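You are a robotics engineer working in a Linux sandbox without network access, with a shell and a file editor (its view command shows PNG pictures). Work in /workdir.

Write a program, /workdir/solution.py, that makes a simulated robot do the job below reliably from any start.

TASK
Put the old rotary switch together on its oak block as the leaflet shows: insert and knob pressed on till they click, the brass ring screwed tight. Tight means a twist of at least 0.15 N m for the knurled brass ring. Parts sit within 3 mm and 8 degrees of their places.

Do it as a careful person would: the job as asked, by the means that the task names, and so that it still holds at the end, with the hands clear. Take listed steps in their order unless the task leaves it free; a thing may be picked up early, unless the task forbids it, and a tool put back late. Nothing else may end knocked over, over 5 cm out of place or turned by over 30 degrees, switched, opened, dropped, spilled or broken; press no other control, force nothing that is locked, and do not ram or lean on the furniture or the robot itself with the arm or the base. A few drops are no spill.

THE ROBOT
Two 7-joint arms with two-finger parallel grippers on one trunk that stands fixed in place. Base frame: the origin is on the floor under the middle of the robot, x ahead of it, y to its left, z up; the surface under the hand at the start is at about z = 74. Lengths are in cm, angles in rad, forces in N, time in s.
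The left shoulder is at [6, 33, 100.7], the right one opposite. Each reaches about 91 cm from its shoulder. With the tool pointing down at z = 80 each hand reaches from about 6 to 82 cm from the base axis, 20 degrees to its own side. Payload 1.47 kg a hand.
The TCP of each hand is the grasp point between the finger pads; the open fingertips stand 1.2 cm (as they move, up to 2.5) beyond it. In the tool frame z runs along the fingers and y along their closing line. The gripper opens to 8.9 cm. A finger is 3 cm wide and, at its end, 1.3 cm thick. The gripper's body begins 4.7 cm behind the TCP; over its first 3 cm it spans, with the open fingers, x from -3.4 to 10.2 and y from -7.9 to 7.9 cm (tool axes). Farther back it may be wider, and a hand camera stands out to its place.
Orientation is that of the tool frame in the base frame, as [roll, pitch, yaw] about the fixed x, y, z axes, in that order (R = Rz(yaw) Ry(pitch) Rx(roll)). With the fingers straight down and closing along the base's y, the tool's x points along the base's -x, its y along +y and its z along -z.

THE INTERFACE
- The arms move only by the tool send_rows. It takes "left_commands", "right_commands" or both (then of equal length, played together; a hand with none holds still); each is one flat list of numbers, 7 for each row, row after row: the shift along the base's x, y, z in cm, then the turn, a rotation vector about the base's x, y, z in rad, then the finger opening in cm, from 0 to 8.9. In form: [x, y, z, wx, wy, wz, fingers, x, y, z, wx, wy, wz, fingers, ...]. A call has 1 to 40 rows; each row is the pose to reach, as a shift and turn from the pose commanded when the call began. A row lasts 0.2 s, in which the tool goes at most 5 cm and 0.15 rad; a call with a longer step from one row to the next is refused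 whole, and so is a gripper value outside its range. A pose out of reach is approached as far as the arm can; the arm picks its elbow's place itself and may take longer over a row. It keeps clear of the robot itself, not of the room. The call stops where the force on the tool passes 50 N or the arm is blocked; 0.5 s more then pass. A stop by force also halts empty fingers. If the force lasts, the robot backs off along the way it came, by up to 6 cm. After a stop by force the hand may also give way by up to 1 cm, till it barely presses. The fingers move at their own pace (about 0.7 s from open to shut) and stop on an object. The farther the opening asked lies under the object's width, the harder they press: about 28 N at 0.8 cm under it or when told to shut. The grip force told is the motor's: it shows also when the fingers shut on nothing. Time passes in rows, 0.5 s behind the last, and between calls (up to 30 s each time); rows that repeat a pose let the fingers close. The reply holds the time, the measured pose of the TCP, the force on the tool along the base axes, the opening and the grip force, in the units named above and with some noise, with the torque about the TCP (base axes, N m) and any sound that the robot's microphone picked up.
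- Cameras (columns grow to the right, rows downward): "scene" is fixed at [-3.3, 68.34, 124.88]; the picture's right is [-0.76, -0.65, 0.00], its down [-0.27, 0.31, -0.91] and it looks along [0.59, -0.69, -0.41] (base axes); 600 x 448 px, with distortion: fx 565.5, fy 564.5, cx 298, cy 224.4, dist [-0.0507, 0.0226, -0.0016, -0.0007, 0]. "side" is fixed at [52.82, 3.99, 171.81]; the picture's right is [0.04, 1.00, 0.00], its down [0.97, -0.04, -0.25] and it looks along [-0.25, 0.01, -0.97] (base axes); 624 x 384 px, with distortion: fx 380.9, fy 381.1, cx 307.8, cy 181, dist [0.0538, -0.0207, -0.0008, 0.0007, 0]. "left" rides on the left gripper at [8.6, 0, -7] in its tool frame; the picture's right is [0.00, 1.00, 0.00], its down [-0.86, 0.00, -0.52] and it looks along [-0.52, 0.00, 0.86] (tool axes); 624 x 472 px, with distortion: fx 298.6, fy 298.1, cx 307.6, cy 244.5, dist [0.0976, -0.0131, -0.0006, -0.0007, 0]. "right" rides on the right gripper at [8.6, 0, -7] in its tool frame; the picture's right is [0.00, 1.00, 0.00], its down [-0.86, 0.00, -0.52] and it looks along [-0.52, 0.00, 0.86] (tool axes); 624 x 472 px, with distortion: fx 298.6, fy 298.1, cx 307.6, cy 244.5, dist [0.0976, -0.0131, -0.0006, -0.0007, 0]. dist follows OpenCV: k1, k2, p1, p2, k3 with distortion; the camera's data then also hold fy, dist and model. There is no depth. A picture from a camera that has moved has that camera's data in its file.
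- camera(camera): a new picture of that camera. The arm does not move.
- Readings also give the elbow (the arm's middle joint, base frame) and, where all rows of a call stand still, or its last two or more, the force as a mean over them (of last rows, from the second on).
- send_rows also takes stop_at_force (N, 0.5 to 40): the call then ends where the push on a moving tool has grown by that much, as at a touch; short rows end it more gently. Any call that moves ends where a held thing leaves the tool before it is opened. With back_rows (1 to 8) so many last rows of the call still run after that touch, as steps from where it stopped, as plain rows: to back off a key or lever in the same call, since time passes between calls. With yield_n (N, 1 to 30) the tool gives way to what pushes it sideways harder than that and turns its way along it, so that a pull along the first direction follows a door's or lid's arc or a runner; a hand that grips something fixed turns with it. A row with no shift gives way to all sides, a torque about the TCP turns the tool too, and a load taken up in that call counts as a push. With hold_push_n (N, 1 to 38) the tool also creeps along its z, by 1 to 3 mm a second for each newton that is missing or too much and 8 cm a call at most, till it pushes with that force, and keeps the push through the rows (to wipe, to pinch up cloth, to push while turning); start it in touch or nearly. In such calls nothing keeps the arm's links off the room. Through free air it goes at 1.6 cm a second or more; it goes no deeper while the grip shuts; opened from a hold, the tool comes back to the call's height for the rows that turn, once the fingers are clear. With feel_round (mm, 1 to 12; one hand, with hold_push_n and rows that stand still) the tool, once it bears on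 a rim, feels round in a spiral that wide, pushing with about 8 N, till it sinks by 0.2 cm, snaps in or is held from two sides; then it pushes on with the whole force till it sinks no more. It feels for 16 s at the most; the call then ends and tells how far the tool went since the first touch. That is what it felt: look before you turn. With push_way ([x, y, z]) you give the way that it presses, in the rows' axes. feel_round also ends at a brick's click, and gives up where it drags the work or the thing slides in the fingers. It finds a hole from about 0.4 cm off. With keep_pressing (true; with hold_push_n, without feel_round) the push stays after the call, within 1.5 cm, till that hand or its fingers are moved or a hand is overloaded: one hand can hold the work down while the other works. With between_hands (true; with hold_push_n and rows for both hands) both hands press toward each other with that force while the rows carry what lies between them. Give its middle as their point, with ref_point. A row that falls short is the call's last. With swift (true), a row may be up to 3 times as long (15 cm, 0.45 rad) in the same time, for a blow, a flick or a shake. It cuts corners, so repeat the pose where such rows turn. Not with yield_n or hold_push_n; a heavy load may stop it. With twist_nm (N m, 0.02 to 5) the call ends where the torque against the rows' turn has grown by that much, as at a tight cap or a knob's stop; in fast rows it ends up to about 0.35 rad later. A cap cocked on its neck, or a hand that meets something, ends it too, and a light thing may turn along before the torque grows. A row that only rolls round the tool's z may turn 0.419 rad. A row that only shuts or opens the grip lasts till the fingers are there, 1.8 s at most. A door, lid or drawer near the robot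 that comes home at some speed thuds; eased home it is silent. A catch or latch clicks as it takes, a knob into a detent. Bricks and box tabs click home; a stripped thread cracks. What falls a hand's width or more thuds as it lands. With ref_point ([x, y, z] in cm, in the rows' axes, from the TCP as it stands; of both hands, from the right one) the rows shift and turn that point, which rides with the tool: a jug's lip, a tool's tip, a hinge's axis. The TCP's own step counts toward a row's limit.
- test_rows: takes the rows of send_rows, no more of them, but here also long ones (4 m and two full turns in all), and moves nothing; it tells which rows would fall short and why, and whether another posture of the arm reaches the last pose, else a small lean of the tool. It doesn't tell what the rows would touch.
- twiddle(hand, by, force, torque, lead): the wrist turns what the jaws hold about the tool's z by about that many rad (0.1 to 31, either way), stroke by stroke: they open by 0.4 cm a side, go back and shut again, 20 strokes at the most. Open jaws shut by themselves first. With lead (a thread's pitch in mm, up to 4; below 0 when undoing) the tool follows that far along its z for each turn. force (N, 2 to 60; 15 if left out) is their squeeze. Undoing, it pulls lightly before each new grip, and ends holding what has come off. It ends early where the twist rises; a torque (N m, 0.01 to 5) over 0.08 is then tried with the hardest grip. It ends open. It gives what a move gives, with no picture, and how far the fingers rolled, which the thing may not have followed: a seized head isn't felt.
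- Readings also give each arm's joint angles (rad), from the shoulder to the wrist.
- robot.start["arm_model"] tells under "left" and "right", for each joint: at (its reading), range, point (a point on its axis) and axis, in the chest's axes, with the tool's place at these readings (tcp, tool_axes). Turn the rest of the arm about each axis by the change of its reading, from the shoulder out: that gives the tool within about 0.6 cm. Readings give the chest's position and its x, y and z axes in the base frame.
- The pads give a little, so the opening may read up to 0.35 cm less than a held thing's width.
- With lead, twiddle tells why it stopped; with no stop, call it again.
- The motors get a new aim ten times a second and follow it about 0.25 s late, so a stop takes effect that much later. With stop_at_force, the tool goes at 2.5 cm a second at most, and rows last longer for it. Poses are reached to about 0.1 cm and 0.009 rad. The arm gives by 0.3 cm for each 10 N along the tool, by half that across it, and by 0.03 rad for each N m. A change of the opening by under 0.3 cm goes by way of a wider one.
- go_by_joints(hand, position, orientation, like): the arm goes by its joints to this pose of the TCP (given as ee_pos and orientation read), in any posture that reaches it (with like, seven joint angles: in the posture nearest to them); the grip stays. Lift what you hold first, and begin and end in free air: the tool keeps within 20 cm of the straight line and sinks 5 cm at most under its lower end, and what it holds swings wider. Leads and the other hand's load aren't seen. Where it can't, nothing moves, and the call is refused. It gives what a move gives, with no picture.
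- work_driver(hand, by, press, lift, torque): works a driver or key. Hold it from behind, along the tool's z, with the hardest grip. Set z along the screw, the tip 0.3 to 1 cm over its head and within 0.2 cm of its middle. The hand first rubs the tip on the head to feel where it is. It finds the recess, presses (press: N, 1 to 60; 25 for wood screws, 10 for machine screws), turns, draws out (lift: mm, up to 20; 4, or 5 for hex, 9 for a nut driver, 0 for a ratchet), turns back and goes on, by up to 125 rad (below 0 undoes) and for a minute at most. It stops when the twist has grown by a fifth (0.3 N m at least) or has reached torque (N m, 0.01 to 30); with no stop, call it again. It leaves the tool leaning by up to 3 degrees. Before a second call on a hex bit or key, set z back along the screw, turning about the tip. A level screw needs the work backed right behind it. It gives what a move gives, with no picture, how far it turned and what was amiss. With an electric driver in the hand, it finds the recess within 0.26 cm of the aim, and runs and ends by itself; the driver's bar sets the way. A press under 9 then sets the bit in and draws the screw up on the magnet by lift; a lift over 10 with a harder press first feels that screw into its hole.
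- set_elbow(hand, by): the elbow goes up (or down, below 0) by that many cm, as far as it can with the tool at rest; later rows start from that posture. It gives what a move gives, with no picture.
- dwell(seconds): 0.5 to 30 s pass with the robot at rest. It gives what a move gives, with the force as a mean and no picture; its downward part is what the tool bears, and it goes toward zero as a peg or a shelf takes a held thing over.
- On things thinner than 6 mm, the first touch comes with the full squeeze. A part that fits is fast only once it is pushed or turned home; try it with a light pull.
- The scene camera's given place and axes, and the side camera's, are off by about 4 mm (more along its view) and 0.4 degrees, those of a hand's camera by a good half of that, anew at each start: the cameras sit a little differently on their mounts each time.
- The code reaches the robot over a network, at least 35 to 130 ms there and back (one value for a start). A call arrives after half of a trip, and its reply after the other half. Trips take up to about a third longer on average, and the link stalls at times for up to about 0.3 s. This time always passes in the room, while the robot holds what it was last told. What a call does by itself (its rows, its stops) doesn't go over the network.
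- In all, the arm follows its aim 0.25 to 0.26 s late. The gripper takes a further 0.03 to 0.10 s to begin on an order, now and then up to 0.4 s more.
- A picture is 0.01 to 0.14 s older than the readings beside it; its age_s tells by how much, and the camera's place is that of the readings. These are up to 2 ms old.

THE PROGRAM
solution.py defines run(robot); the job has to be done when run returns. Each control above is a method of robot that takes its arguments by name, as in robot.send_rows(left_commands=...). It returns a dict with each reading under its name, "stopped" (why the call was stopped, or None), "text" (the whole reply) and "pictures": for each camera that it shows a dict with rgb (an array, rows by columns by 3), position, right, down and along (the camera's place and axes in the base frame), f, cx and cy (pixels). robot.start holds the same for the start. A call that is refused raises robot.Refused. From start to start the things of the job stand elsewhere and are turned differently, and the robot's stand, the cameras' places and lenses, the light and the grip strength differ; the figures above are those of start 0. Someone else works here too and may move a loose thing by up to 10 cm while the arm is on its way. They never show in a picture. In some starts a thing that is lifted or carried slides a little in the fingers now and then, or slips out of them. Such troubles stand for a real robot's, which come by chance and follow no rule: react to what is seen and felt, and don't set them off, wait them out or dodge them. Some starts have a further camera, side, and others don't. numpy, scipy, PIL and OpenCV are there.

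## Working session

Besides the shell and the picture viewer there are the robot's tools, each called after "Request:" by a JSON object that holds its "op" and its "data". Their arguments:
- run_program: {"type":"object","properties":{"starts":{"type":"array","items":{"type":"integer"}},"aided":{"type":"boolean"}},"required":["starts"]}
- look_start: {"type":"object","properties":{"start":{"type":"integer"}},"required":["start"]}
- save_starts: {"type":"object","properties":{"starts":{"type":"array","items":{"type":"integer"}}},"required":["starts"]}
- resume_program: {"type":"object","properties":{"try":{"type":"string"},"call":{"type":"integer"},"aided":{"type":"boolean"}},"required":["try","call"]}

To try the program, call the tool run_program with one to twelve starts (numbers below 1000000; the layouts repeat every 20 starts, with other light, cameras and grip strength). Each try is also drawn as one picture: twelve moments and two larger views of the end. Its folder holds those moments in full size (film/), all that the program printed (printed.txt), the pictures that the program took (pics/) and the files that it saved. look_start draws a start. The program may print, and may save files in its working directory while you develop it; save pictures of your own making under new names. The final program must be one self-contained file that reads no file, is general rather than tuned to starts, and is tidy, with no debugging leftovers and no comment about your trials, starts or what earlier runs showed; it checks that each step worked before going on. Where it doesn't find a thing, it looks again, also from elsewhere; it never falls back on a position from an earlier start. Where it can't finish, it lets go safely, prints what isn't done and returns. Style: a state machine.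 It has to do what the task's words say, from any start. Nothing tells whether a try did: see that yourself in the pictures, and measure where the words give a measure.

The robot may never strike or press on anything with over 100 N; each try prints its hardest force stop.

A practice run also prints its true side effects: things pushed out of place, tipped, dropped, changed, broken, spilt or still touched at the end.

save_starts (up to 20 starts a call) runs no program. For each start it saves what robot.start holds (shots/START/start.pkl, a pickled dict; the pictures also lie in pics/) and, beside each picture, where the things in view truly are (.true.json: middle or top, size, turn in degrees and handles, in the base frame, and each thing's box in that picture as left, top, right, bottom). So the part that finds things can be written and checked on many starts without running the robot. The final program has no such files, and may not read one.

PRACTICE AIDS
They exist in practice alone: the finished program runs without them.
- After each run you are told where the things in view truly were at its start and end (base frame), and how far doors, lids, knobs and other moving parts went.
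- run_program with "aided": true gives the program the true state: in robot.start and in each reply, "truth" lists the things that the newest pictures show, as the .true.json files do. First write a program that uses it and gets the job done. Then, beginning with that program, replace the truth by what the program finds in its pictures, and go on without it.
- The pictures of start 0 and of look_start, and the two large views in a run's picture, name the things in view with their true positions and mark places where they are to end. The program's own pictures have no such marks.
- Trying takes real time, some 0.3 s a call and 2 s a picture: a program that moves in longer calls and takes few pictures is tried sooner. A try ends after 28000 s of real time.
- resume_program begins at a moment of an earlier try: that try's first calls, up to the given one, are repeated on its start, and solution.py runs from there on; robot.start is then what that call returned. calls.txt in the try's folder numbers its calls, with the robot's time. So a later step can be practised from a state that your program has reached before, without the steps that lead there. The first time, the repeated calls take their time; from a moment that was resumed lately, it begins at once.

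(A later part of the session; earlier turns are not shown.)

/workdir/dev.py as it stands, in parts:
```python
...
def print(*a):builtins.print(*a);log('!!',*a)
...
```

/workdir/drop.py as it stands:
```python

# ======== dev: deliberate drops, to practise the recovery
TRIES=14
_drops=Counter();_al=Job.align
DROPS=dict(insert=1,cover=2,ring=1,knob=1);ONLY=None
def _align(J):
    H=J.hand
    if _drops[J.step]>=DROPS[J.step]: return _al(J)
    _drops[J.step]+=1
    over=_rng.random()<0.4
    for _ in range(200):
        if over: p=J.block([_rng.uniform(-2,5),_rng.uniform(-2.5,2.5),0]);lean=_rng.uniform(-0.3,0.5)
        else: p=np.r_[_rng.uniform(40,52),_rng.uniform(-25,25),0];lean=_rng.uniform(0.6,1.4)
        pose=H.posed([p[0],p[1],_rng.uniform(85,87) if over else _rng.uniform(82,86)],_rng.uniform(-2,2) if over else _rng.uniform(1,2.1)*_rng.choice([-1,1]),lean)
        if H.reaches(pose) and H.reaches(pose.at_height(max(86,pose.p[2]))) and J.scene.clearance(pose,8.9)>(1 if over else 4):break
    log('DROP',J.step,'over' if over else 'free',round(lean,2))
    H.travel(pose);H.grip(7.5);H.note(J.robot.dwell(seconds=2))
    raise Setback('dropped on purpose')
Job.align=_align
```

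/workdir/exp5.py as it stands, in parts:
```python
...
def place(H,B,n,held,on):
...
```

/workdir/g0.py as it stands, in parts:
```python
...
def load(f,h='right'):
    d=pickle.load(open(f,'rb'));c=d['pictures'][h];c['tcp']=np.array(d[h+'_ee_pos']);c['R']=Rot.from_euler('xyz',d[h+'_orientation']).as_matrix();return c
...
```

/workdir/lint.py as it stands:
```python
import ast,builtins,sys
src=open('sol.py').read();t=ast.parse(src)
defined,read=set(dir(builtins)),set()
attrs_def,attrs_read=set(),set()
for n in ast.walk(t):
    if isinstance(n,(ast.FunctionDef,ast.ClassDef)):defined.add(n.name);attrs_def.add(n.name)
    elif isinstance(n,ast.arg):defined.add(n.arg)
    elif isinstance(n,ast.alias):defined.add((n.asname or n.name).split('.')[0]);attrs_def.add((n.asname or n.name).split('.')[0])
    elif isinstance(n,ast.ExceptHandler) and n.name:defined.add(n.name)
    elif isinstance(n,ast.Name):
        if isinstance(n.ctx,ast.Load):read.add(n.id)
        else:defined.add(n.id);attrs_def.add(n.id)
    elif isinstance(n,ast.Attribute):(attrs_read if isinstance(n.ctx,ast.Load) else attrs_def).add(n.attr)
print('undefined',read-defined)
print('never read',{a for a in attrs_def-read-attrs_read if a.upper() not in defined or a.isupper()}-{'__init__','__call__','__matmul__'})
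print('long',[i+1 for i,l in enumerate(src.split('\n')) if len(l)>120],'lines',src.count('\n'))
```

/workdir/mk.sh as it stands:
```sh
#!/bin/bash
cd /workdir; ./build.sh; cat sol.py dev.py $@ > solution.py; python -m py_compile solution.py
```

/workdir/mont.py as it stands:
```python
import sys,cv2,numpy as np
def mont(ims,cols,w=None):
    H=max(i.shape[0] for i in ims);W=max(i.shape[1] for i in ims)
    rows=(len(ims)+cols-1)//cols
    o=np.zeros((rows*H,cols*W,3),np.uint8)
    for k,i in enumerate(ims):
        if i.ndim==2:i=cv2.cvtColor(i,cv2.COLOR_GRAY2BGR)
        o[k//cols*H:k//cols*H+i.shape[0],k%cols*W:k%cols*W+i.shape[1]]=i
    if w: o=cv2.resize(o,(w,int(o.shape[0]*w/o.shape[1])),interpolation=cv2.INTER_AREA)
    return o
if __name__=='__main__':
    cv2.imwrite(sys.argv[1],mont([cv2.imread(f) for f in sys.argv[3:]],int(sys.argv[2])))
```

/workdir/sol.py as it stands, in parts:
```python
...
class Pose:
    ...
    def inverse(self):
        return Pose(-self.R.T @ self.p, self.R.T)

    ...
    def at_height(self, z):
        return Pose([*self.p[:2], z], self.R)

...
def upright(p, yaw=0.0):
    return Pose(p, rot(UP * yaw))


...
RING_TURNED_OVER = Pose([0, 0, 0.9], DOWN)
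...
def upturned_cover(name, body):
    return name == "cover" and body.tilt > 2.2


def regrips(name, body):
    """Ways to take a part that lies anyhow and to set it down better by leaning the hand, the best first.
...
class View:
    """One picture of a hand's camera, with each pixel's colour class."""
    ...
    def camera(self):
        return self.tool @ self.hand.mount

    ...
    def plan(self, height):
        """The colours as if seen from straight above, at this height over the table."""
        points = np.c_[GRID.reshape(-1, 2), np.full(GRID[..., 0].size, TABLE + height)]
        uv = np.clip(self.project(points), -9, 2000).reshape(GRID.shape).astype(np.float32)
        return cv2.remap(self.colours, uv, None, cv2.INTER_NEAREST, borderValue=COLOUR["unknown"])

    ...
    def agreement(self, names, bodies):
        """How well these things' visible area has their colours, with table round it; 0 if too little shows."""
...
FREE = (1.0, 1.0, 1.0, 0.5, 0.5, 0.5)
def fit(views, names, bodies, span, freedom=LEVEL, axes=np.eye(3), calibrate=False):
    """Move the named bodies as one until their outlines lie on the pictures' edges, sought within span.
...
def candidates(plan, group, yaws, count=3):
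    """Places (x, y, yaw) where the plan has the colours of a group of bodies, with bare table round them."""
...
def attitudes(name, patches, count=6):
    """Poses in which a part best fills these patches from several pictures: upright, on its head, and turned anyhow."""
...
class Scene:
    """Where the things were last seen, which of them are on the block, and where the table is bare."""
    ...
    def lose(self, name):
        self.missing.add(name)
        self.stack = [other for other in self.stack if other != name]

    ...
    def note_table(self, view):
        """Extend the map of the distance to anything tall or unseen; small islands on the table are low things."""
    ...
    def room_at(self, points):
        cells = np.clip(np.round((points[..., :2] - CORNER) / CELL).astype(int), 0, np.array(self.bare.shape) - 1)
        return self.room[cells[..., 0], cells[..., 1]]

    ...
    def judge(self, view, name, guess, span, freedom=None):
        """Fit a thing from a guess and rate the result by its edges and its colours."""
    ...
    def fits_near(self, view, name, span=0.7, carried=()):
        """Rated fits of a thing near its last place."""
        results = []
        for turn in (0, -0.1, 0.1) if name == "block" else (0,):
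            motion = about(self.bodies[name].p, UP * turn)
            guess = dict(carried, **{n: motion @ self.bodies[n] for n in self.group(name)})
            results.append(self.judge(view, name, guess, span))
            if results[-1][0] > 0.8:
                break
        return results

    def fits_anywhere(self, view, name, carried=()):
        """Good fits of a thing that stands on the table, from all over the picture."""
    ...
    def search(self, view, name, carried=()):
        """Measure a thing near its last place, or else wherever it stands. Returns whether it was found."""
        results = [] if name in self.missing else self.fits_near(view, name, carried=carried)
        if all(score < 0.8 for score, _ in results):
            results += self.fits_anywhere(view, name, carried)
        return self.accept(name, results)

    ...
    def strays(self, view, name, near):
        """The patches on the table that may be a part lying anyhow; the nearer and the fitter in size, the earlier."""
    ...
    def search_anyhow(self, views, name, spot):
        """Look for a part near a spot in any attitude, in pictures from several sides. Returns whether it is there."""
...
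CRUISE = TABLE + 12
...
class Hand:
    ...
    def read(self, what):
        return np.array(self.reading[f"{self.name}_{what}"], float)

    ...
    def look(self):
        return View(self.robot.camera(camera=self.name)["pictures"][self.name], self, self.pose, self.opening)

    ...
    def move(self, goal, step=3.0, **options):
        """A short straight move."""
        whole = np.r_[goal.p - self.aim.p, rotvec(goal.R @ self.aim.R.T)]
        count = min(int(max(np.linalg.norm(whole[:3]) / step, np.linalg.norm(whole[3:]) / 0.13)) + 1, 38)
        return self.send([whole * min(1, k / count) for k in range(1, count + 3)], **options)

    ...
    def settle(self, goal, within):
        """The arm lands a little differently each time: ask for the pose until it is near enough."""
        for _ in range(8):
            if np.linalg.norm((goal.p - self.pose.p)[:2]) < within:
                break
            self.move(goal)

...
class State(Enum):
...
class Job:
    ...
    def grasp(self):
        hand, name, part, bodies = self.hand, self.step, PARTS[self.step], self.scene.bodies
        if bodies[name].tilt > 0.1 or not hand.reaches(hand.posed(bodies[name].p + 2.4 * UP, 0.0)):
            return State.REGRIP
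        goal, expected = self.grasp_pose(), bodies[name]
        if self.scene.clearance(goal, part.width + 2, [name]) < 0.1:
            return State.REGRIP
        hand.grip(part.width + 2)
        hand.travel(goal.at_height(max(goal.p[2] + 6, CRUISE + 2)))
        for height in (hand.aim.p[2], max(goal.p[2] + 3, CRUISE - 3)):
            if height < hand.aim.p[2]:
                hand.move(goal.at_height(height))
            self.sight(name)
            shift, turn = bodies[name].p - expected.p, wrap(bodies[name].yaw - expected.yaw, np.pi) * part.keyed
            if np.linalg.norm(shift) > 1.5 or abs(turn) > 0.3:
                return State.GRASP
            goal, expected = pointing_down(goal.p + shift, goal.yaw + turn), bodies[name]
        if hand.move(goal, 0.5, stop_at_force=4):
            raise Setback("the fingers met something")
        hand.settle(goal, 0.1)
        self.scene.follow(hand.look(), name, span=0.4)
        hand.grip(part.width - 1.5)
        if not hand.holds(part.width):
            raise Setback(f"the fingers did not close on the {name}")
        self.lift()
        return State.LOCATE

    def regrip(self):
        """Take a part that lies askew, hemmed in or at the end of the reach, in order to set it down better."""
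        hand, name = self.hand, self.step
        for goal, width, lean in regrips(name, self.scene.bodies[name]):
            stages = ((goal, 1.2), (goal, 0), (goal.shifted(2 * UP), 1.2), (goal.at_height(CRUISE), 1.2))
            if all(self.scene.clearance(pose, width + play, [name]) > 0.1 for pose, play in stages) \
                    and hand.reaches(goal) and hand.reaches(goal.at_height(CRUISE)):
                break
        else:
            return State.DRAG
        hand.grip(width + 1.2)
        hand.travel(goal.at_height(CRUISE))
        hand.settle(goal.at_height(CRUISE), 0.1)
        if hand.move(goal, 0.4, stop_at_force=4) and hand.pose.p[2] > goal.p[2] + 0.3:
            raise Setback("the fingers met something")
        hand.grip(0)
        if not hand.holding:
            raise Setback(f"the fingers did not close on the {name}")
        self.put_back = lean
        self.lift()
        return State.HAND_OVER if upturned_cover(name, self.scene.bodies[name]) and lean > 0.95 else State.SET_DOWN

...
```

```bash
cd /workdir && cat > solution.py <<'EOF'
import cv2
def run(robot):
    s = robot.start
    print({k: v for k, v in s.items() if k not in ("pictures", "arm_model", "truth")})
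    for c in ("right", "scene", "side"):
        try:
            r = robot.camera(camera=c)
        except Exception as e:
            print(e); continue
        print(c, r.get("truth"))
EOF
```

```text
(no output)
```

Request:
{"op": "resume_program", "data": {"try": "060_start510", "call": 35, "aided": true}}

```text
start 510: the program ran to its end; ended at 82 s after 3 calls; force stops 0; side effects: none; picture: runs/061_start510/film.png
truly, at the start (base frame, cm): oak switch block middle [35.2, -3.7, 75.5], turned 163.0 degrees; round switch cover middle [28.5, -18.2, 75.3], turned 52.0 degrees; porcelain switch insert middle [52.9, 12.6, 76.4], turned 77.0 degrees; knurled brass ring middle [44.9, -18.7, 74.4], turned 39.0 degrees; cream wing knob middle [52.2, -18.3, 75.2], turned 146.0 degrees; switch leaflet middle [71.0, -4.8, 87.3], turned -86.0 degrees; two-hole fuse cover middle [40.0, 51.0, 75.8], turned -8.0 degrees
truly, at the end (base frame, cm): oak switch block middle [35.2, -3.7, 75.5], turned 163.0 degrees; round switch cover middle [28.5, -18.2, 75.3], turned 52.0 degrees; porcelain switch insert middle [59.6, 19.6, 76.4], turned 73.0 degrees; knurled brass ring middle [44.9, -18.7, 74.4], turned 39.0 degrees; cream wing knob middle [52.2, -18.3, 75.2], turned 146.0 degrees; switch leaflet middle [71.0, -4.8, 87.3], turned -86.0 degrees; two-hole fuse cover middle [40.0, 51.0, 75.8], turned -8.0 degrees; porcelain fuse cap middle [54.0, 54.0, 75.6], turned 90.0 degrees
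': [52.2, -18.3, 75.2], 'size': [4.0, 2.2, 2.5], 'yaw': 146.0, 'tilt': 0, 'foot_top_z': [74.0, 76.5]}, {'name': 'switch leaflet', 'centre': [71.0, -4.8, 87.3], 'size': [42.0, 19.3, 26.5], 'yaw': -86.0, 'tilt': 0, 'foot_top_z': [74.0, 100.5]}, {'name': 'two-hole fuse cover', 'centre': [40.0, 51.0, 75.8], 'size': [12.2, 5.4, 3.6], 'yaw': -8.0, 'tilt': 0, 'foot_top_z': [74.0, 77.6]}]
scene [{'name': 'oak switch block', 'centre': [35.2, -3.7, 75.5], 'size': [15.4, 5.8, 3.1], 'yaw': 163.0, 'tilt': 0, 'foot_top_z': [74.0, 77.1]}, {'name': 'round switch cover', 'centre': [28.5, -18.2, 75.3], 'size': [5.4, 5.4, 2.7], 'yaw': 52.0, 'tilt': 0, 'foot_top_z': [74.0, 76.7]}, {'name': 'porcelain switch insert', 'centre': [59.6, 19.6, 76.4], 'size': [4.6, 4.6, 4.9], 'yaw': 73.0, 'tilt': 0, 'foot_top_z': [74.0, 78.9]}, {'name': 'knurled brass ring', 'centre': [44.9, -18.7, 74.4], 'size': [2.6, 2.6, 0.9], 'yaw': 39.0, 'tilt': 0, 'foot_top_z': [74.0, 74.9]}, {'name': 'cream wing knob', 'centre': [52.2, -18.3, 75.2], 'size': [4.0, 2.2, 2.5], 'yaw': 146.0, 'tilt': 0, 'foot_top_z': [74.0, 76.5]}, {'name': 'switch leaflet', 'centre': [71.0, -4.8, 87.3], 'size': [42.0, 19.3, 26.5], 'yaw': -86.0, 'tilt': 0, 'foot_top_z': [74.0, 100.5]}, {'name': 'two-hole fuse cover', 'centre': [40.0, 51.0, 75.8], 'size': [12.2, 5.4, 3.6], 'yaw': -8.0, 'tilt': 0, 'foot_top_z': [74.0, 77.6]}]
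side [{'name': 'oak switch block', 'centre': [35.2, -3.7, 75.5], 'size': [15.4, 5.8, 3.1], 'yaw': 163.0, 'tilt': 0, 'foot_top_z': [74.0, 77.1]}, {'name': 'round switch cover', 'centre': [28.5, -18.2, 75.3], 'size': [5.4, 5.4, 2.7], 'yaw': 52.0, 'tilt': 0, 'foot_top_z': [74.0, 76.7]}, {'name': 'porcelain switch insert', 'centre': [59.6, 19.6, 76.4], 'size': [4.6, 4.6, 4.9], 'yaw': 73.0, 'tilt': 0, 'foot_top_z': [74.0, 78.9]}, {'name': 'knurled brass ring', 'centre': [44.9, -18.7, 74.4], 'size': [2.6, 2.6, 0.9], 'yaw': 39.0, 'tilt': 0, 'foot_top_z': [74.0, 74.9]}, {'name': 'cream wing knob', 'centre': [52.2, -18.3, 75.2], 'size': [4.0, 2.2, 2.5], 'yaw': 146.0, 'tilt': 0, 'foot_top_z': [74.0, 76.5]}, {'name': 'switch leaflet', 'centre': [71.0, -4.8, 87.3], 'size': [42.0, 19.3, 26.5], 'yaw': -86.0, 'tilt': 0, 'foot_top_z': [74.0, 100.5]}, {'name': 'two-hole fuse cover', 'centre': [40.0, 51.0, 75.8], 'size': [12.2, 5.4, 3.6], 'yaw': -8.0, 'tilt': 0, 'foot_top_z': [74.0, 77.6]}, {'name': 'porcelain fuse cap', 'centre': [54.0, 54.0, 75.6], 'size': [3.4, 3.4, 3.3], 'yaw': 90.0, 'tilt': 0, 'foot_top_z': [74.0, 77.3]}]
```

```bash
cd /workdir && cp sol.py solution.py; head -c 1500 runs/061_start510/printed.txt; ls runs/061_start510/pics; P=runs/061_start510/pics; python mont.py tmp/m1.png 3 $(ls $P/*.png | tail -3)
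```

```text
{'stopped': "stopped in row 23 (right hand): the force on the tool changed by as much as was asked; the commanded pose now lies on the row's line, as far along as the tool got", 'text': "time: 81.8\nleft_ee_pos: [25.99, 39.05, 105.02]\nleft_orientation: [3.141, -0.004, 0.293]\nleft_contact_force: [-0.4, -0.3, 0.3]\nleft_wrist_torque: [0.02, -0.05, -0.01]\nleft_opening: 8.88\nleft_grip_force: 0.2\nleft_joint angles: [-0.288, -0.962, -0.003, 2.527, -0.002, 1.571, 0.003]\nleft_elbow: [-14.23, 26.99, 121.9]\nright_ee_pos: [57.62, 18.08, 77.99]\nright_orientation: [-3.138, 0.3, 2.955]\nright_contact_force: [-0.2, 1.1, 0.2]\nright_wrist_torque: [0.04, -0.02, 0.03]\nright_opening: 5.8\nright_grip_force: 0.4\nright_joint angles: [0.843, 1.031, 0.009, 1.063, -0.337, 0.92, -1.92]\nright_elbow: [24.62, -12.1, 111.16]\nright joints allow a turn about the tool's z of: [5.411, -1.222]\nchest position: [0.01, 0.02, 100.7]\nchest axes: [[1.0, 0.0, 0.0], [0.0, 1.0, 0.0], [0.0, 0.0, 1.0]]\nstopped in row 23 (right hand): the force on the tool changed by as much as was asked; the commanded pose now lies on the row's line, as far along as the tool got", 'time': 81.8, 'left_ee_pos': [25.99, 39.05, 105.02], 'left_orientation': [3.141, -0.004, 0.293], 'left_contact_force': [-0.4, -0.3, 0.3], 'left_wrist_torque': [0.02, -0.05, -0.01], 'left_opening': 8.88, 'left_grip_force': 0.2, 'left_joint angles': [-0.288, -0.962, -0.003, 2.527, -0.002, 1.571, 0.003], 'left_elbow': [-14.23, 26.99, 121.9], 'right_048_right.json
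048_right.png
049_scene.json
049_scene.png
050_side.json
050_side.png
```

View /workdir/tmp/m1.png

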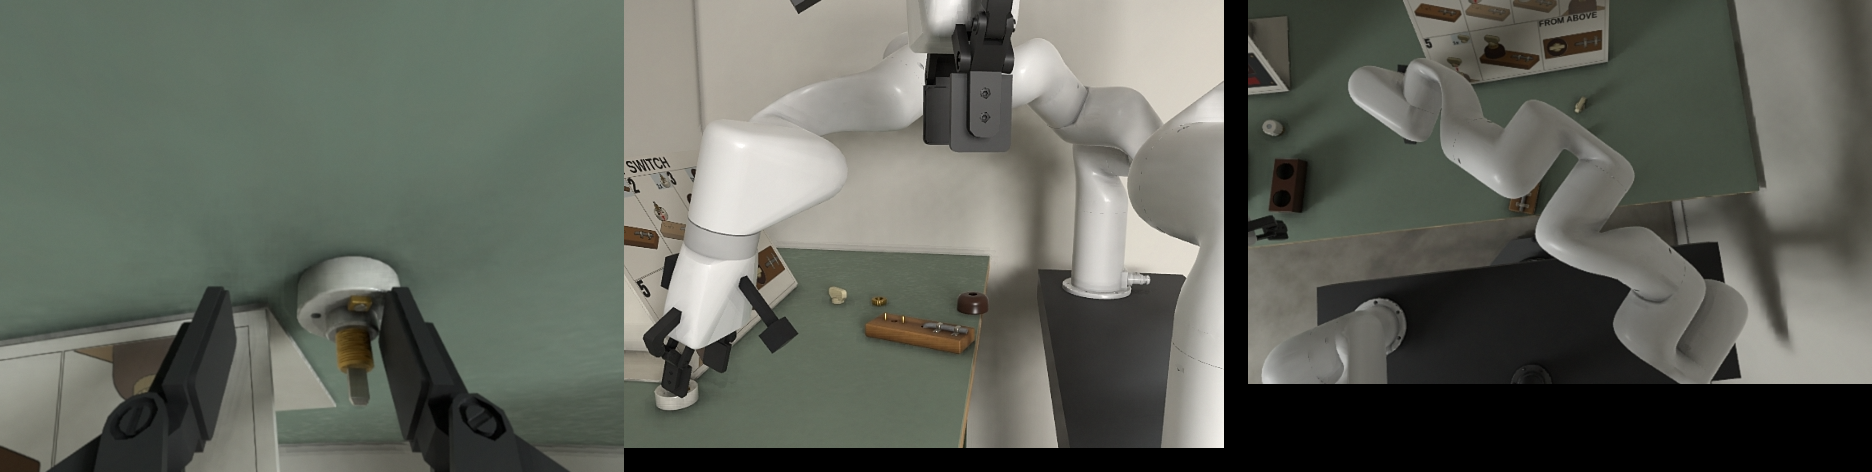

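```bash
cd /workdir && cat > t26.py <<'EOF'
import json,sys,cv2,numpy as np,types,time
import sol
from sol import *
P='runs/060_start510/pics/'
M=Pose([8.6,0,-7],Rotation.from_matrix(np.c_[[0,1,0],[-.857,0,-.515],[-.515,0,.857]]).as_matrix())
H={n:types.SimpleNamespace(mount=M,calibrated=n=='right',name=n) for n in('left','right')}
def V(t,op=8.9):
    d=json.load(open(P+t+'.json'));d['rgb']=cv2.imread(P+t+'.png')[...,::-1]
    cam=Pose(d['position'],Rotation.from_matrix(np.c_[d['right'],d['down'],d['along']]).as_matrix())
    return View(d,H[t.split('_')[1]],cam@M.inverse(),op)
S=Scene()
for t in '000_left 000_right 007_left 013_right'.split():
    v=V(t);S.note_table(v)
    for n in sorted(S.missing):S.search(v,n)
print({k:(b.p.round(2),) for k,b in S.bodies.items()})
for t in ('037_right','040_right'):
    print(t,[(round(s,2),b['insert'].p.round(2)) for s,b in S.fits_anywhere(V(t,6.6),'insert')])
S.lose('insert')
v=V('061_left');S.note_table(v)
print([(p.place.round(1),round(p.area,1)) for p in S.strays(v,'insert',S.bodies['insert'].p)])
vs=[V(t+'_left') for t in('066','070','076','084')]
spot=np.array([59.6,19.6,75.5])
for v in vs:print([(p.place.round(1),round(p.area,1),S.room_at(p.place)) for p in S.strays(v,'insert',spot)],[(round(s,2),b['insert'].p.round(2)) for s,b in S.fits_anywhere(v,'insert')])
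a0=Scene.accept
def acc(s,n,r,l=.55):
    print('  results',[(round(q,2),b[n].p.round(2).tolist(),round(b[n].tilt,2)) for q,b in r]);return a0(s,n,r,l)
Scene.accept=acc
f0=sol.fit
def ff(*a,**k):
    b,q=f0(*a,**k);print('    fit',round(q,2),b['insert'].p.round(2),round(b['insert'].tilt,2),[round(v.agreement(['insert'],b),2) for v in a[0]]);return b,q
sol.fit=ff
t=time.time();print(S.search_anyhow(vs,'insert',spot),time.time()-t)
EOF
python t26.py
```

```text
{'block': (array([32.17, -2.74, 74.  ]),), 'insert': (array([52.82, 12.79, 74.  ]),), 'knob': (array([ 52.11, -17.96,  74.  ]),), 'ring': (array([ 44.67, -18.63,  74.  ]),), 'cover': (array([ 28.91, -17.87,  74.  ]),)}
037_right [(0.97, array([52.85, 12.61, 74.  ]))]
040_right []
[(array([59.4, 20. , 75.5]), 17.4)]
[(array([59.5, 20. , 75.5]), 16.6, np.float32(4.6437993))] [(0.98, array([59.78, 19.68, 74.  ]))]
[(array([59.8, 19.6, 75.5]), 16.8, np.float32(4.0945745))] [(0.96, array([59.79, 19.49, 74.  ]))]
[(array([59.8, 19.4, 75.5]), 16.1, np.float32(4.0945745))] [(0.95, array([59.78, 19.47, 74.  ]))]
[(array([59.5, 19.1, 75.5]), 16.1, np.float32(3.9953494)), (array([51.8, 43.9, 75.5]), 20.2, np.float32(3.6453495)), (array([36. , 41.4, 75.5]), 8.3, np.float32(3.1499996)), (array([27.6, 24.1, 75.5]), 8.2, np.float32(22.022871))] [(0.94, array([59.37, 19.46, 74.  ]))]
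    fit 0.66 [59.76 19.49 73.93] 0.02 [np.float32(0.85), np.float32(0.86), np.float32(0.84), np.float32(0.68)]
    fit 0.29 [59.89 19.88 78.72] 3.07 [np.float32(0.55), np.float32(0.64), np.float32(0.27), np.float32(0.32)]
    fit 0.66 [59.76 19.49 73.92] 0.03 [np.float32(0.86), np.float32(0.86), np.float32(0.84), np.float32(0.68)]
    fit 0.47 [60.2  20.48 76.81] 2.16 [np.float32(0.52), np.float32(0.7), np.float32(0.6), np.float32(0.43)]
    fit 0.4 [59.7  19.07 75.46] 0.66 [np.float32(0.58), np.float32(0.64), np.float32(0.56), np.float32(0.49)]
    fit 0.41 [59.28 18.22 76.46] 2.08 [np.float32(0.44), np.float32(0.53), np.float32(0.34), np.float32(0.62)]
    fit 0.41 [60.74 19.77 76.75] 2.17 [np.float32(0.52), np.float32(0.67), np.float32(0.51), np.float32(0.52)]
    fit 0.41 [59.4  19.36 75.13] 0.56 [np.float32(0.57), np.float32(0.7), np.float32(0.63), np.float32(0.51)]
  results [(0.66, [59.76, 19.49, 74.0], 0.0), (0.29, [59.89, 19.88, 78.72], 3.07), (0.66, [59.76, 19.49, 74.0], 0.0), (0.47, [60.2, 20.48, 76.81], 2.16), (0.4, [59.7, 19.07, 75.46], 0.66), (0.41, [59.28, 18.22, 76.46], 2.08), (0.41, [60.74, 19.77, 76.75], 2.17), (0.41, [59.4, 19.36, 75.13], 0.56)]
False 3.032473087310791
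```

```bash
cd /workdir && cat >> t26.py <<'EOF'
sol.fit=f0
v=V('040_right',6.6)
print(candidates(v.plan(1.7),{'insert':Pose()},[0.]))
for g in ((59.6,19.6),(58,18),(57.5,17.5),(57,17),(58.5,18.5)):
    s,b=S.judge(v,'insert',{'insert':upright([*g,74],1.3)},1.0);print(g,round(s,2),b['insert'].p.round(2))
print(json.load(open(P+'040_right.json')))
EOF
python t26.py | tail -7
```

```text
[(np.float64(57.0), np.float64(18.25), np.float64(0.0)), (np.float64(60.5), np.float64(11.5), np.float64(0.0)), (np.float64(55.25), np.float64(16.75), np.float64(0.0))]
(59.6, 19.6) 0.19 [59.76 19.56 74.  ]
(58, 18) 0.76 [58.07 18.06 74.  ]
(57.5, 17.5) 0.75 [58.06 18.05 74.  ]
(57, 17) 0.37 [57.28 16.98 74.  ]
(58.5, 18.5) 0.75 [58.06 18.06 74.  ]
{'position': [45.51, 17.04, 89.87], 'right': [0.5098, 0.8603, -0.0018], 'down': [0.7359, -0.4349, 0.5189], 'along': [0.4456, -0.2659, -0.8548], 'f': 298.6, 'cx': 307.6, 'cy': 244.5, 'fy': 298.1, 'dist': [0.0976, -0.0131, -0.0006, -0.0007, 0], 'model': 'radial', 'age_s': 0.037}
```

```bash
cd /workdir && cp -r src src_060 && cp sol.py sol_060.py && python - <<'EOF'
def sub(f,a,b):
    s=open(f).read();assert s.count(a)==1,(f,a);open(f,'w').write(s.replace(a,b))
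sub('src/c_scene.py','''        results = []
        for guess in attitudes(name, patches) if len(patches) > 1 else ():
            if name == "ring" and guess.tilt > np.pi / 2:
                guess = guess @ RING_TURNED_OVER
            bodies, quality = fit(views, [name], {**self.present, name: guess}, 0.4, FREE)
            colour = np.sort([view.agreement([name], bodies) for view in views])[-2:].mean()
            pose = bodies[name]
''','''        results, hand, mount = [], views[0].hand, views[0].hand.mount
        for guess in attitudes(name, patches) if len(patches) > 1 else ():
            if name == "ring" and guess.tilt > np.pi / 2:
                guess = guess @ RING_TURNED_OVER
            bodies, quality = fit(views, [name], {**self.present, name: guess}, 0.4, FREE, calibrate=not hand.calibrated)
            colour = np.sort([view.agreement([name], bodies) for view in views])[-2:].mean()
            pose, hand.mount = bodies[name], mount
''')
sub('src/e_job.py','''            if np.linalg.norm(shift) > 1.5 or abs(turn) > 0.3:
                return State.GRASP
''','''            if np.linalg.norm(shift) > 1.5 or abs(turn) > 0.3:
                return State.LOCATE
''')
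sub('src/e_job.py','''        hand, name = self.hand, self.step
        for goal, width, lean in regrips(name, self.scene.bodies[name]):
''','''        hand, name, body = self.hand, self.step, self.scene.bodies[self.step]
        for goal, width, lean in regrips(name, body):
''')
sub('src/e_job.py','''        hand.settle(goal.at_height(CRUISE), 0.1)
        if hand.move(goal, 0.4, stop_at_force=4) and hand.pose.p[2] > goal.p[2] + 0.3:
''','''        hand.settle(goal.at_height(CRUISE), 0.1)
        if body.tilt < 0.1 and self.scene.search(hand.look(), name) \\
                and np.linalg.norm(self.scene.bodies[name].p - body.p) > 1:
            return State.LOCATE
        if hand.move(goal, 0.4, stop_at_force=4) and hand.pose.p[2] > goal.p[2] + 0.3:
''')
sub('src/e_job.py','''upturned_cover(name, self.scene.bodies[name]) and lean > 0.95''','''upturned_cover(name, body) and lean > 0.95''')
EOF
./build.sh; python lint.py; python t26.py | tail -18 | head -11; cat drop.py
```

```text
undefined set()
never read {'CHECK'}
long [724] lines 1546
[(array([59.5, 19.1, 75.5]), 16.1, np.float32(3.9953494)), (array([51.8, 43.9, 75.5]), 20.2, np.float32(3.6453495)), (array([36. , 41.4, 75.5]), 8.3, np.float32(3.1499996)), (array([27.6, 24.1, 75.5]), 8.2, np.float32(22.022871))] [(0.94, array([59.37, 19.46, 74.  ]))]
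    fit 0.89 [59.58 19.57 73.89] 0.01 [np.float32(0.89), np.float32(0.86), np.float32(0.87), np.float32(0.86)]
    fit 0.34 [59.92 19.89 78.75] 3.08 [np.float32(0.56), np.float32(0.66), np.float32(0.27), np.float32(0.3)]
    fit 0.89 [59.57 19.57 73.87] 0.01 [np.float32(0.89), np.float32(0.86), np.float32(0.87), np.float32(0.86)]
    fit 0.45 [60.31 20.5  76.16] 2.17 [np.float32(0.53), np.float32(0.73), np.float32(0.63), np.float32(0.45)]
    fit 0.5 [59.73 19.06 75.8 ] 0.62 [np.float32(0.61), np.float32(0.71), np.float32(0.59), np.float32(0.53)]
    fit 0.43 [59.28 18.12 76.91] 2.06 [np.float32(0.43), np.float32(0.53), np.float32(0.32), np.float32(0.64)]
    fit 0.44 [60.75 19.87 77.04] 2.16 [np.float32(0.52), np.float32(0.69), np.float32(0.5), np.float32(0.52)]
    fit 0.5 [59.35 19.5  75.09] 0.52 [np.float32(0.62), np.float32(0.78), np.float32(0.68), np.float32(0.55)]
  results [(0.89, [59.58, 19.57, 74.0], 0.0), (0.34, [59.92, 19.89, 78.75], 3.08), (0.89, [59.57, 19.57, 74.0], 0.0), (0.5, [59.73, 19.06, 75.8], 0.62), (0.43, [59.28, 18.12, 76.91], 2.06), (0.44, [60.75, 19.87, 77.04], 2.16), (0.5, [59.35, 19.5, 75.09], 0.52)]
True 2.432072639465332

# ======== dev: deliberate drops, to practise the recovery
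TRIES=14
_drops=Counter();_al=Job.align
DROPS=dict(insert=1,cover=2,ring=1,knob=1);ONLY=None
def _align(J):
    H=J.hand
    if _drops[J.step]>=DROPS[J.step]: return _al(J)
    _drops[J.step]+=1
    over=_rng.random()<0.4
    for _ in range(200):
        if over: p=J.block([_rng.uniform(-2,5),_rng.uniform(-2.5,2.5),0]);lean=_rng.uniform(-0.3,0.5)
        else: p=np.r_[_rng.uniform(40,52),_rng.uniform(-25,25),0];lean=_rng.uniform(0.6,1.4)
        pose=H.posed([p[0],p[1],_rng.uniform(85,87) if over else _rng.uniform(82,86)],_rng.uniform(-2,2) if over else _rng.uniform(1,2.1)*_rng.choice([-1,1]),lean)
        if H.reaches(pose) and H.reaches(pose.at_height(max(86,pose.p[2]))) and J.scene.clearance(pose,8.9)>(1 if over else 4):break
    log('DROP',J.step,'over' if over else 'free',round(lean,2))
    H.travel(pose);H.grip(7.5);H.note(J.robot.dwell(seconds=2))
    raise Setback('dropped on purpose')
Job.align=_align
```

```bash
cd /workdir && python - <<'EOF'
def sub(f,a,b):
    s=open(f).read();assert s.count(a)==1,(f,a);open(f,'w').write(s.replace(a,b))
sub('src/c_scene.py','''            bodies, quality = fit(views, [name], {**self.present, name: guess}, 0.4, FREE, calibrate=not hand.calibrated)
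''','''            bodies = {**self.present, name: guess}
            bodies, quality = fit(views, [name], bodies, 0.4, FREE, calibrate=not hand.calibrated)
''')
EOF
./mk.sh; python lint.py; find runs -name 'v*.pkl' -delete; find runs -type d -name pics -not -path '*060_start510*' -prune -exec rm -rf {} +
```

```text
undefined set()
never read {'CHECK'}
long [] lines 1547
```

Request:
{"op": "run_program", "data": {"starts": [510,508,511,502], "aided": true}}

```text
start 510: the program ran to its end; ended at 566 s after 351 calls; force stops 0; side effects: none; picture: runs/062_start510/film.png
truly, at the start (base frame, cm): oak switch block middle [35.2, -3.7, 75.5], turned 163.0 degrees; round switch cover middle [28.5, -18.2, 75.3], turned 52.0 degrees; porcelain switch insert middle [52.9, 12.6, 76.4], turned 77.0 degrees; knurled brass ring middle [44.9, -18.7, 74.4], turned 39.0 degrees; cream wing knob middle [52.2, -18.3, 75.2], turned 146.0 degrees; switch leaflet middle [71.0, -4.8, 87.3], turned -86.0 degrees; two-hole fuse cover middle [40.0, 51.0, 75.8], turned -8.0 degrees
truly, at the end (base frame, cm): oak switch block middle [35.1, -3.8, 75.5], turned 151.0 degrees; round switch cover middle [38.8, -5.9, 77.4], turned -37.0 degrees; porcelain switch insert middle [38.8, -5.9, 78.5], turned -31.0 degrees; knurled brass ring middle [38.8, -5.9, 79.2], turned -18.0 degrees; cream wing knob middle [38.8, -5.9, 81.0], turned -28.0 degrees; two-hole fuse cover middle [40.0, 51.0, 75.8], turned -8.0 degrees
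insert: stopped (right hand): the held thing left the tool; the commanded pose is now the measured one
The switch is put together.
sounds {'heard': 4, 'snap': 3, 'pop': 1} real 865 sim 566.0 pics 75

start 508: the program ran to its end; ended at 743 s after 468 calls; force stops 0; side effects: none; picture: runs/062_start508/film.png
truly, at the start (base frame, cm): oak switch block middle [38.9, -19.6, 75.5], turned 52.0 degrees; round switch cover middle [46.6, 1.1, 75.3], turned 136.0 degrees; porcelain switch insert middle [38.3, 13.8, 76.4], turned -161.0 degrees; knurled brass ring middle [57.4, 21.6, 74.4], turned -32.0 degrees; cream wing knob middle [38.7, 0.2, 75.2], turned -114.0 degrees; switch leaflet middle [72.6, 8.3, 87.3], turned -87.0 degrees
truly, at the end (base frame, cm): oak switch block middle [39.1, -18.8, 75.5], turned 40.0 degrees; round switch cover middle [35.8, -21.6, 77.4], turned -131.0 degrees; porcelain switch insert middle [35.8, -21.6, 78.5], turned 40.0 degrees; knurled brass ring middle [35.8, -21.6, 79.2], turned 137.0 degrees; cream wing knob middle [35.8, -21.6, 81.0], turned -139.0 degrees
insert: stopped (right hand): the held thing left the tool; the commanded pose is now the measured one
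insert: stopped in row 1 (right hand): the held thing left the tool; the commanded pose is now the measured one
cover: stopped in row 5 (left hand): the held thing left the tool; the commanded pose is now the measured one
The switch is put together.
sounds {'heard': 2, 'snap': 2} real 1088 sim 743.3 pics 90

start 511: the program ran to its end; ended at 407 s after 250 calls; force stops 0; side effects: none; picture: runs/062_start511/film.png
truly, at the start (base frame, cm): oak switch block middle [39.4, -37.8, 75.5], turned -130.0 degrees; round switch cover middle [53.1, -19.1, 75.3], turned -27.0 degrees; porcelain switch insert middle [41.6, -15.6, 76.4], turned -44.0 degrees; knurled brass ring middle [47.9, -7.2, 74.4], turned 8.0 degrees; cream wing knob middle [66.2, -32.2, 75.2], turned 37.0 degrees; switch leaflet middle [73.1, -3.1, 87.3], turned -98.0 degrees
truly, at the end (base frame, cm): oak switch block middle [38.9, -38.1, 75.5], turned -137.0 degrees; round switch cover middle [42.0, -35.2, 77.4], turned 3.0 degrees; porcelain switch insert middle [42.0, -35.2, 78.5], turned -138.0 degrees; knurled brass ring middle [42.0, -35.2, 79.2], turned 138.0 degrees; cream wing knob middle [42.0, -35.2, 81.0], turned 43.0 degrees; two-hole fuse cover middle [40.0, 41.0, 75.8], turned -8.0 degrees; porcelain fuse cap middle [54.0, 44.0, 75.6], turned 90.0 degrees; slate fuse board middle [44.0, 62.0, 77.1], turned -92.0 degrees
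The switch is put together.
sounds {'heard': 3, 'snap': 3, 'pop': 1} real 658 sim 406.5 pics 51

start 502: the program ran to its end; ended at 436 s after 275 calls; force stops 0; side effects: none; picture: runs/062_start502/film.png
truly, at the start (base frame, cm): oak switch block middle [51.5, 5.6, 75.5], turned 68.0 degrees; round switch cover middle [45.4, -19.7, 75.3], turned 96.0 degrees; porcelain switch insert middle [39.6, -7.5, 76.4], turned 20.0 degrees; knurled brass ring middle [50.5, 20.9, 74.4], turned -42.0 degrees; cream wing knob middle [37.7, 2.4, 75.2], turned -109.0 degrees; two-hole fuse cover middle [45.0, 46.0, 75.8], turned -8.0 degrees; switch leaflet middle [77.4, -6.2, 87.3], turned -80.0 degrees; porcelain fuse cap middle [59.0, 49.0, 75.6], turned 90.0 degrees
truly, at the end (base frame, cm): oak switch block middle [49.8, 4.5, 75.5], turned 78.0 degrees; round switch cover middle [48.8, 0.3, 77.4], turned 172.0 degrees; porcelain switch insert middle [48.9, 0.3, 78.5], turned 79.0 degrees; knurled brass ring middle [48.9, 0.3, 79.2], turned 67.0 degrees; cream wing knob middle [48.9, 0.3, 81.0], turned -102.0 degrees; two-hole fuse cover middle [45.0, 46.0, 75.8], turned -8.0 degrees
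The switch is put together.
sounds {'heard': 2, 'snap': 2} real 714 sim 436.3 pics 58
```

```bash
cd /workdir && for s in 510 508 502; do echo "#### $s"; grep -E '^==|^!!|SEE search_anyhow' runs/062_start$s/log.txt | cut -c1-150 | awk '{printf "%s | ", $0} END{print ""}' | sed 's/clicks [0-9-]* turns [0-9.]*//g; s/== //g'; done; grep -n -E '^==|block=' runs/062_start502/log.txt | awk '{ if ($0 ~ /==/) print; else { match($0,/block=[^ ]* [^ ]* [^ ]*/); b=substr($0,RSTART,RLENGTH); if (b!=p) print substr($0,1,60), b; p=b } }' | head -120
```

```text
#### 510
SURVEY insert  | LOCATE insert  | CALIBRATE insert  | LOCATE insert  | GRASP insert  | LOCATE insert  | ALIGN insert  | !! insert: stopped (right hand): the held thing left the tool; the commanded pose is now the measured one | RECOVER insert  | LOCATE insert  |   SEE search_anyhow insert True [0.86, 0.86, 0.49] <[51.81, 11.14, 74.0] -4.8>  err=[0.01, 0.04, 0.0]/-75 | CALIBRATE insert  | LOCATE insert  | GRASP insert  | LOCATE insert  | GRASP insert  | LOCATE insert  | ALIGN insert  | SEAT insert  | INSPECT insert  | LOCATE cover  | GRASP cover  | LOCATE cover  | ALIGN cover  | SEAT cover  | INSPECT cover  | LOCATE ring  | GRASP ring  | LOCATE ring  | ALIGN ring  | SEAT ring  | INSPECT ring  | LOCATE screw  | SCREW screw  | SCREW screw  | SCREW screw  | SCREW screw  | SCREW screw  | SCREW screw  | SCREW screw  | SCREW screw  | SCREW screw  | SCREW screw  | TIGHTEN screw  | PROVE screw  | STRAIGHTEN screw  | LOCATE knob  | GRASP knob  | LOCATE knob  | SET_DOWN knob  | LOCATE knob  |   SEE search_anyhow knob True [0.97, 0.58, 0.54] <[46.03, 8.07, 74.0] 110.9>  err=[0.03, -0.03, 0.0]/-0 | GRASP knob  | LOCATE knob  | GRASP knob  | LOCATE knob  | ALIGN knob  | SEAT knob  | INSPECT knob  | LOCATE check  | CHECK check  | !!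 The switch is put together. | !! sounds {'heard': 4, 'snap': 3, 'pop': 1} real 865 sim 566.0 pics 75 | 
#### 508
SURVEY insert  | LOCATE insert  | CALIBRATE insert  | LOCATE insert  | CALIBRATE insert  | LOCATE insert  | GRASP insert  | LOCATE insert  | GRASP insert  | LOCATE insert  | ALIGN insert  | !! insert: stopped (right hand): the held thing left the tool; the commanded pose is now the measured one | RECOVER insert  | LOCATE insert  |   SEE search_anyhow insert True [0.9, 0.51, 0.42] <[41.56, -9.66, 76.25] 103.3>  err=[-0.94, 2.24, 2.35]/-21 | GRASP insert  | REGRIP insert  | SET_DOWN insert  | LOCATE insert  |   SEE search_anyhow insert True [0.94, 0.89, 0.51] <[46.45, 11.47, 74.0] 138.5>  err=[-0.05, 0.07, 0.0]/16 | GRASP insert  | LOCATE insert  | GRASP insert  | !! insert: stopped in row 1 (right hand): the held thing left the tool; the commanded pose is now the measured one | RECOVER insert  | LOCATE insert  |   SEE search_anyhow insert True [0.95, 0.89, 0.47] <[46.56, 11.5, 74.0] 135.7>  err=[-0.04, -0.0, 0.0]/17 | GRASP insert  | LOCATE insert  | ALIGN insert  | SEAT insert  | INSPECT insert  | LOCATE cover  | GRASP cover  | !! cover: stopped in row 5 (left hand): the held thing left the tool; the commanded pose is now the measured one | RECOVER cover  | LOCATE cover  |   SEE search_anyhow cover True [0.99, 0.99, 0.35] <[48.47, 2.04, 74.0] -2.7>  err=[-0.03, 0.04, 0.0]/45 | GRASP cover  | LOCATE cover  | ALIGN cover  | SEAT cover  | INSPECT cover  | LOCATE ring  | GRASP ring  | LOCATE ring  | ALIGN ring  | SEAT ring  | INSPECT ring  | LOCATE screw  | SCREW screw  | SCREW screw  | SCREW screw  | SCREW screw  | SCREW screw  | SCREW screw  | SCREW screw  | SCREW screw  | SCREW screw  | SCREW screw  | TIGHTEN screw  | PROVE screw  | STRAIGHTEN screw  | LOCATE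 knob  | GRASP knob  | LOCATE knob  | ALIGN knob  | SEAT knob  | INSPECT knob  | LOCATE check  | CHECK check  | !! The switch is put together. | !! sounds {'heard': 2, 'snap': 2} real 1088 sim 743.3 pics 90 | 
#### 502
SURVEY insert  | LOCATE insert  | CALIBRATE insert  | LOCATE insert  | GRASP insert  | LOCATE insert  | ALIGN insert  | SEAT insert  | INSPECT insert  | LOCATE cover  | GRASP cover  | LOCATE cover  | ALIGN cover  | SEAT cover  | INSPECT cover  | LOCATE ring  | GRASP ring  | LOCATE ring  | ALIGN ring  | SEAT ring  | INSPECT ring  | LOCATE screw  | SCREW screw  | SCREW screw  | SCREW screw  | SCREW screw  | SCREW screw  | SCREW screw  | SCREW screw  | SCREW screw  | SCREW screw  | SCREW screw  | TIGHTEN screw  | PROVE screw  | STRAIGHTEN screw  | STRAIGHTEN screw  | STRAIGHTEN screw  | STRAIGHTEN screw  | LOCATE knob  | GRASP knob  | LOCATE knob  | ALIGN knob  | SEAT knob  | INSPECT knob  | LOCATE check  | CHECK check  | !! The switch is put together. | !! sounds {'heard': 2, 'snap': 2} real 714 sim 436.3 pics 58 | 
1:== SURVEY insert clicks 0 turns 0.00
11:  [9] l swing<survey [40.79, 21.98, 103.56] y0 F[-0.5, -0 block=[49.89, 1.61, 74.0]/68/0
21:== LOCATE insert clicks 0 turns 0.00
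22:== CALIBRATE insert clicks 0 turns 0.00
44:== LOCATE insert clicks 0 turns 0.00
45:== GRASP insert clicks 0 turns 0.00
60:== LOCATE insert clicks 0 turns 0.00
61:== ALIGN insert clicks 0 turns 0.00
85:== SEAT insert clicks 0 turns 0.00
86:  [74] l move<lower [49.93, 1.74, 78.72] y-57 F[-0.4, -0. block=[49.89, 1.81, 74.0]/68/0
87:  [75] l grip<seat [49.97, 1.71, 78.78] y-57 F[-0.1, 0.1, block=[49.89, 1.71, 74.0]/68/0
88:== INSPECT insert clicks 1 turns 0.00
93:== LOCATE cover clicks 1 turns 0.00
94:== GRASP cover clicks 1 turns 0.00
109:== LOCATE cover clicks 1 turns 0.00
110:== ALIGN cover clicks 1 turns 0.00
132:== SEAT cover clicks 1 turns 0.00
133:  [114] l move<lower [49.84, 1.69, 78.55] y39 F[-1.1, -0 block=[49.72, 1.74, 74.0]/67/0
135:== INSPECT cover clicks 1 turns 0.00
140:== LOCATE ring clicks 1 turns 0.00
141:== GRASP ring clicks 1 turns 0.00
157:== LOCATE ring clicks 1 turns 0.00
158:== ALIGN ring clicks 1 turns 0.00
179:== SEAT ring clicks 1 turns 0.00
180:  [151] l move<lower [49.76, 1.66, 82.48] y41 F[-1.1, -0 block=[49.79, 1.71, 74.0]/68/0
182:== INSPECT ring clicks 1 turns 0.00
187:== LOCATE screw clicks 1 turns 0.00
188:== SCREW screw clicks 1 turns 0.00
198:  [167] l grip<grip_ring [49.72, 1.52, 81.62] y-95 F[0.4 block=[49.72, 1.74, 74.0]/67/0
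199:  [170] l roll<screw [49.68, 1.5, 81.55] y24 F[0.6, -0.6 block=[49.55, 1.47, 74.0]/63/0
201:== SCREW screw clicks 1 turns 0.67
207:  [182] l roll<screw [49.52, 1.37, 81.48] y24 F[1.3, -1. block=[49.52, 1.34, 74.0]/61/0
209:== SCREW screw clicks 1 turns 1.34
214:  [189] l grip<grip_ring [49.41, 1.31, 81.6] y-96 F[0.4, block=[49.42, 1.34, 74.0]/61/0
217:== SCREW screw clicks 1 turns 2.01
223:  [203] l roll<screw [49.34, 1.14, 81.61] y23 F[-0.3, 0. block=[49.26, 1.09, 74.0]/57/0
225:== SCREW screw clicks 1 turns 2.68
231:  [214] l roll<screw [49.21, 1.01, 81.58] y23 F[2.7, -1. block=[49.11, 0.97, 74.0]/53/0
233:== SCREW screw clicks 1 turns 3.34
238:  [221] l grip<grip_ring [49.04, 0.84, 81.58] y-97 F[0.0 block=[49.01, 0.97, 74.0]/53/0
239:  [225] l roll<screw [49.07, 0.78, 81.51] y23 F[-1.2, -1 block=[48.94, 0.71, 74.0]/50/0
241:== SCREW screw clicks 1 turns 4.01
247:  [235] l roll<screw [48.87, 0.58, 81.58] y23 F[-1.4, -0 block=[48.77, 0.56, 74.0]/47/0
249:== SCREW screw clicks 1 turns 4.68
255:  [246] l roll<screw [48.75, 0.45, 81.47] y22 F[0.5, 0.7 block=[48.66, 0.46, 74.0]/45/0
257:== SCREW screw clicks 1 turns 5.35
263:  [256] l roll<screw [48.72, 0.36, 81.57] y119 F[-0.4, 0 block=[48.76, 0.27, 74.0]/43/0
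265:== SCREW screw clicks 1 turns 5.75
266:== TIGHTEN screw clicks 1 turns 5.75
271:  [262] l grip<grip_ring [48.66, 0.18, 81.6] y-97 F[0.0, block=[48.66, 0.27, 74.0]/43/0
272:  [264] l press<tighten [48.78, 0.04, 81.21] y-97 F[-7.1 block=[48.76, 0.17, 74.0]/43/0
274:  [266] l roll<tighten [48.8, 0.02, 81.2] y-108 F[-5.9,  block=[48.91, 0.11, 74.0]/44/0
279:  [273] l roll<tighten [48.83, 0.0, 81.19] y-137 F[-4.1, block=[49.01, 0.11, 74.0]/44/0
280:  [274] l roll<tighten [48.83, -0.02, 81.21] y-143 F[-4. block=[49.01, 0.01, 74.0]/44/0
284:  [280] l roll<tighten [48.88, -0.03, 81.21] y-166 F[-5. block=[49.11, 0.01, 74.0]/44/0
286:  [282] l roll<tighten [48.92, -0.03, 81.18] y-177 F[-4. block=[49.06, -0.03, 74.0]/43/0
289:  [286] l roll<tighten [48.94, 0.02, 81.16] y166 F[-2.9, block=[49.16, -0.03, 74.0]/43/0
292:  [291] l roll<tighten [49.03, -0.01, 81.21] y149 F[-2.0 block=[49.16, -0.13, 74.0]/43/0
293:  [292] l roll<tighten [49.06, -0.01, 81.21] y143 F[-2.5 block=[49.26, -0.13, 74.0]/43/0
294:  [293] l roll<tighten [49.08, -0.02, 81.21] y137 F[-1.7 block=[49.2, -0.08, 74.0]/42/0
295:  [295] l roll<tighten [49.11, -0.03, 81.19] y132 F[-2.0 block=[49.2, -0.18, 74.0]/42/0
297:  [299] l press<release_ring [48.74, 0.13, 81.22] y108 F block=[48.65, 0.18, 74.0]/41/0
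302:== PROVE screw clicks 1 turns 6.25
311:  [311] l press<prove [48.73, 0.21, 81.62] y113 F[-4.1,  block=[48.75, 0.18, 74.0]/41/0
316:  [317] l roll<prove [48.86, 0.07, 81.49] y102 F[-1.5, 0 block=[48.91, 0.14, 74.0]/40/0
317:  [318] l roll<prove [48.87, 0.06, 81.47] y100 F[-0.4, - block=[48.86, 0.09, 74.0]/39/0
318:  [319] l press<release_ring [48.69, 0.24, 81.45] y99 F[ block=[48.71, 0.25, 74.0]/38/0
323:== STRAIGHTEN screw clicks 1 turns 6.25
332:  [331] l roll<straighten [48.7, 0.26, 81.66] y114 F[0.2 block=[48.76, 0.27, 74.0]/43/0
338:== STRAIGHTEN screw clicks 1 turns 6.25
347:  [347] l roll<straighten [48.73, 0.37, 81.66] y140 F[1. block=[48.79, 0.31, 74.0]/68/0
353:== STRAIGHTEN screw clicks 1 turns 6.25
362:  [378] l roll<straighten [48.8, 0.38, 81.65] y139 F[-0. block=[48.81, 0.29, 74.0]/78/0
363:  [380] l press<release_ring [48.8, 0.38, 81.65] y139 F[ block=[48.91, 0.29, 74.0]/78/0
368:== STRAIGHTEN screw clicks 1 turns 6.25
369:== LOCATE knob clicks 1 turns 6.25
370:== GRASP knob clicks 1 turns 6.25
385:== LOCATE knob clicks 1 turns 6.25
386:== ALIGN knob clicks 1 turns 6.25
406:== SEAT knob clicks 1 turns 6.25
409:== INSPECT knob clicks 2 turns 6.25
414:== LOCATE check clicks 2 turns 6.25
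415:== CHECK check clicks 2 turns 6.25
```

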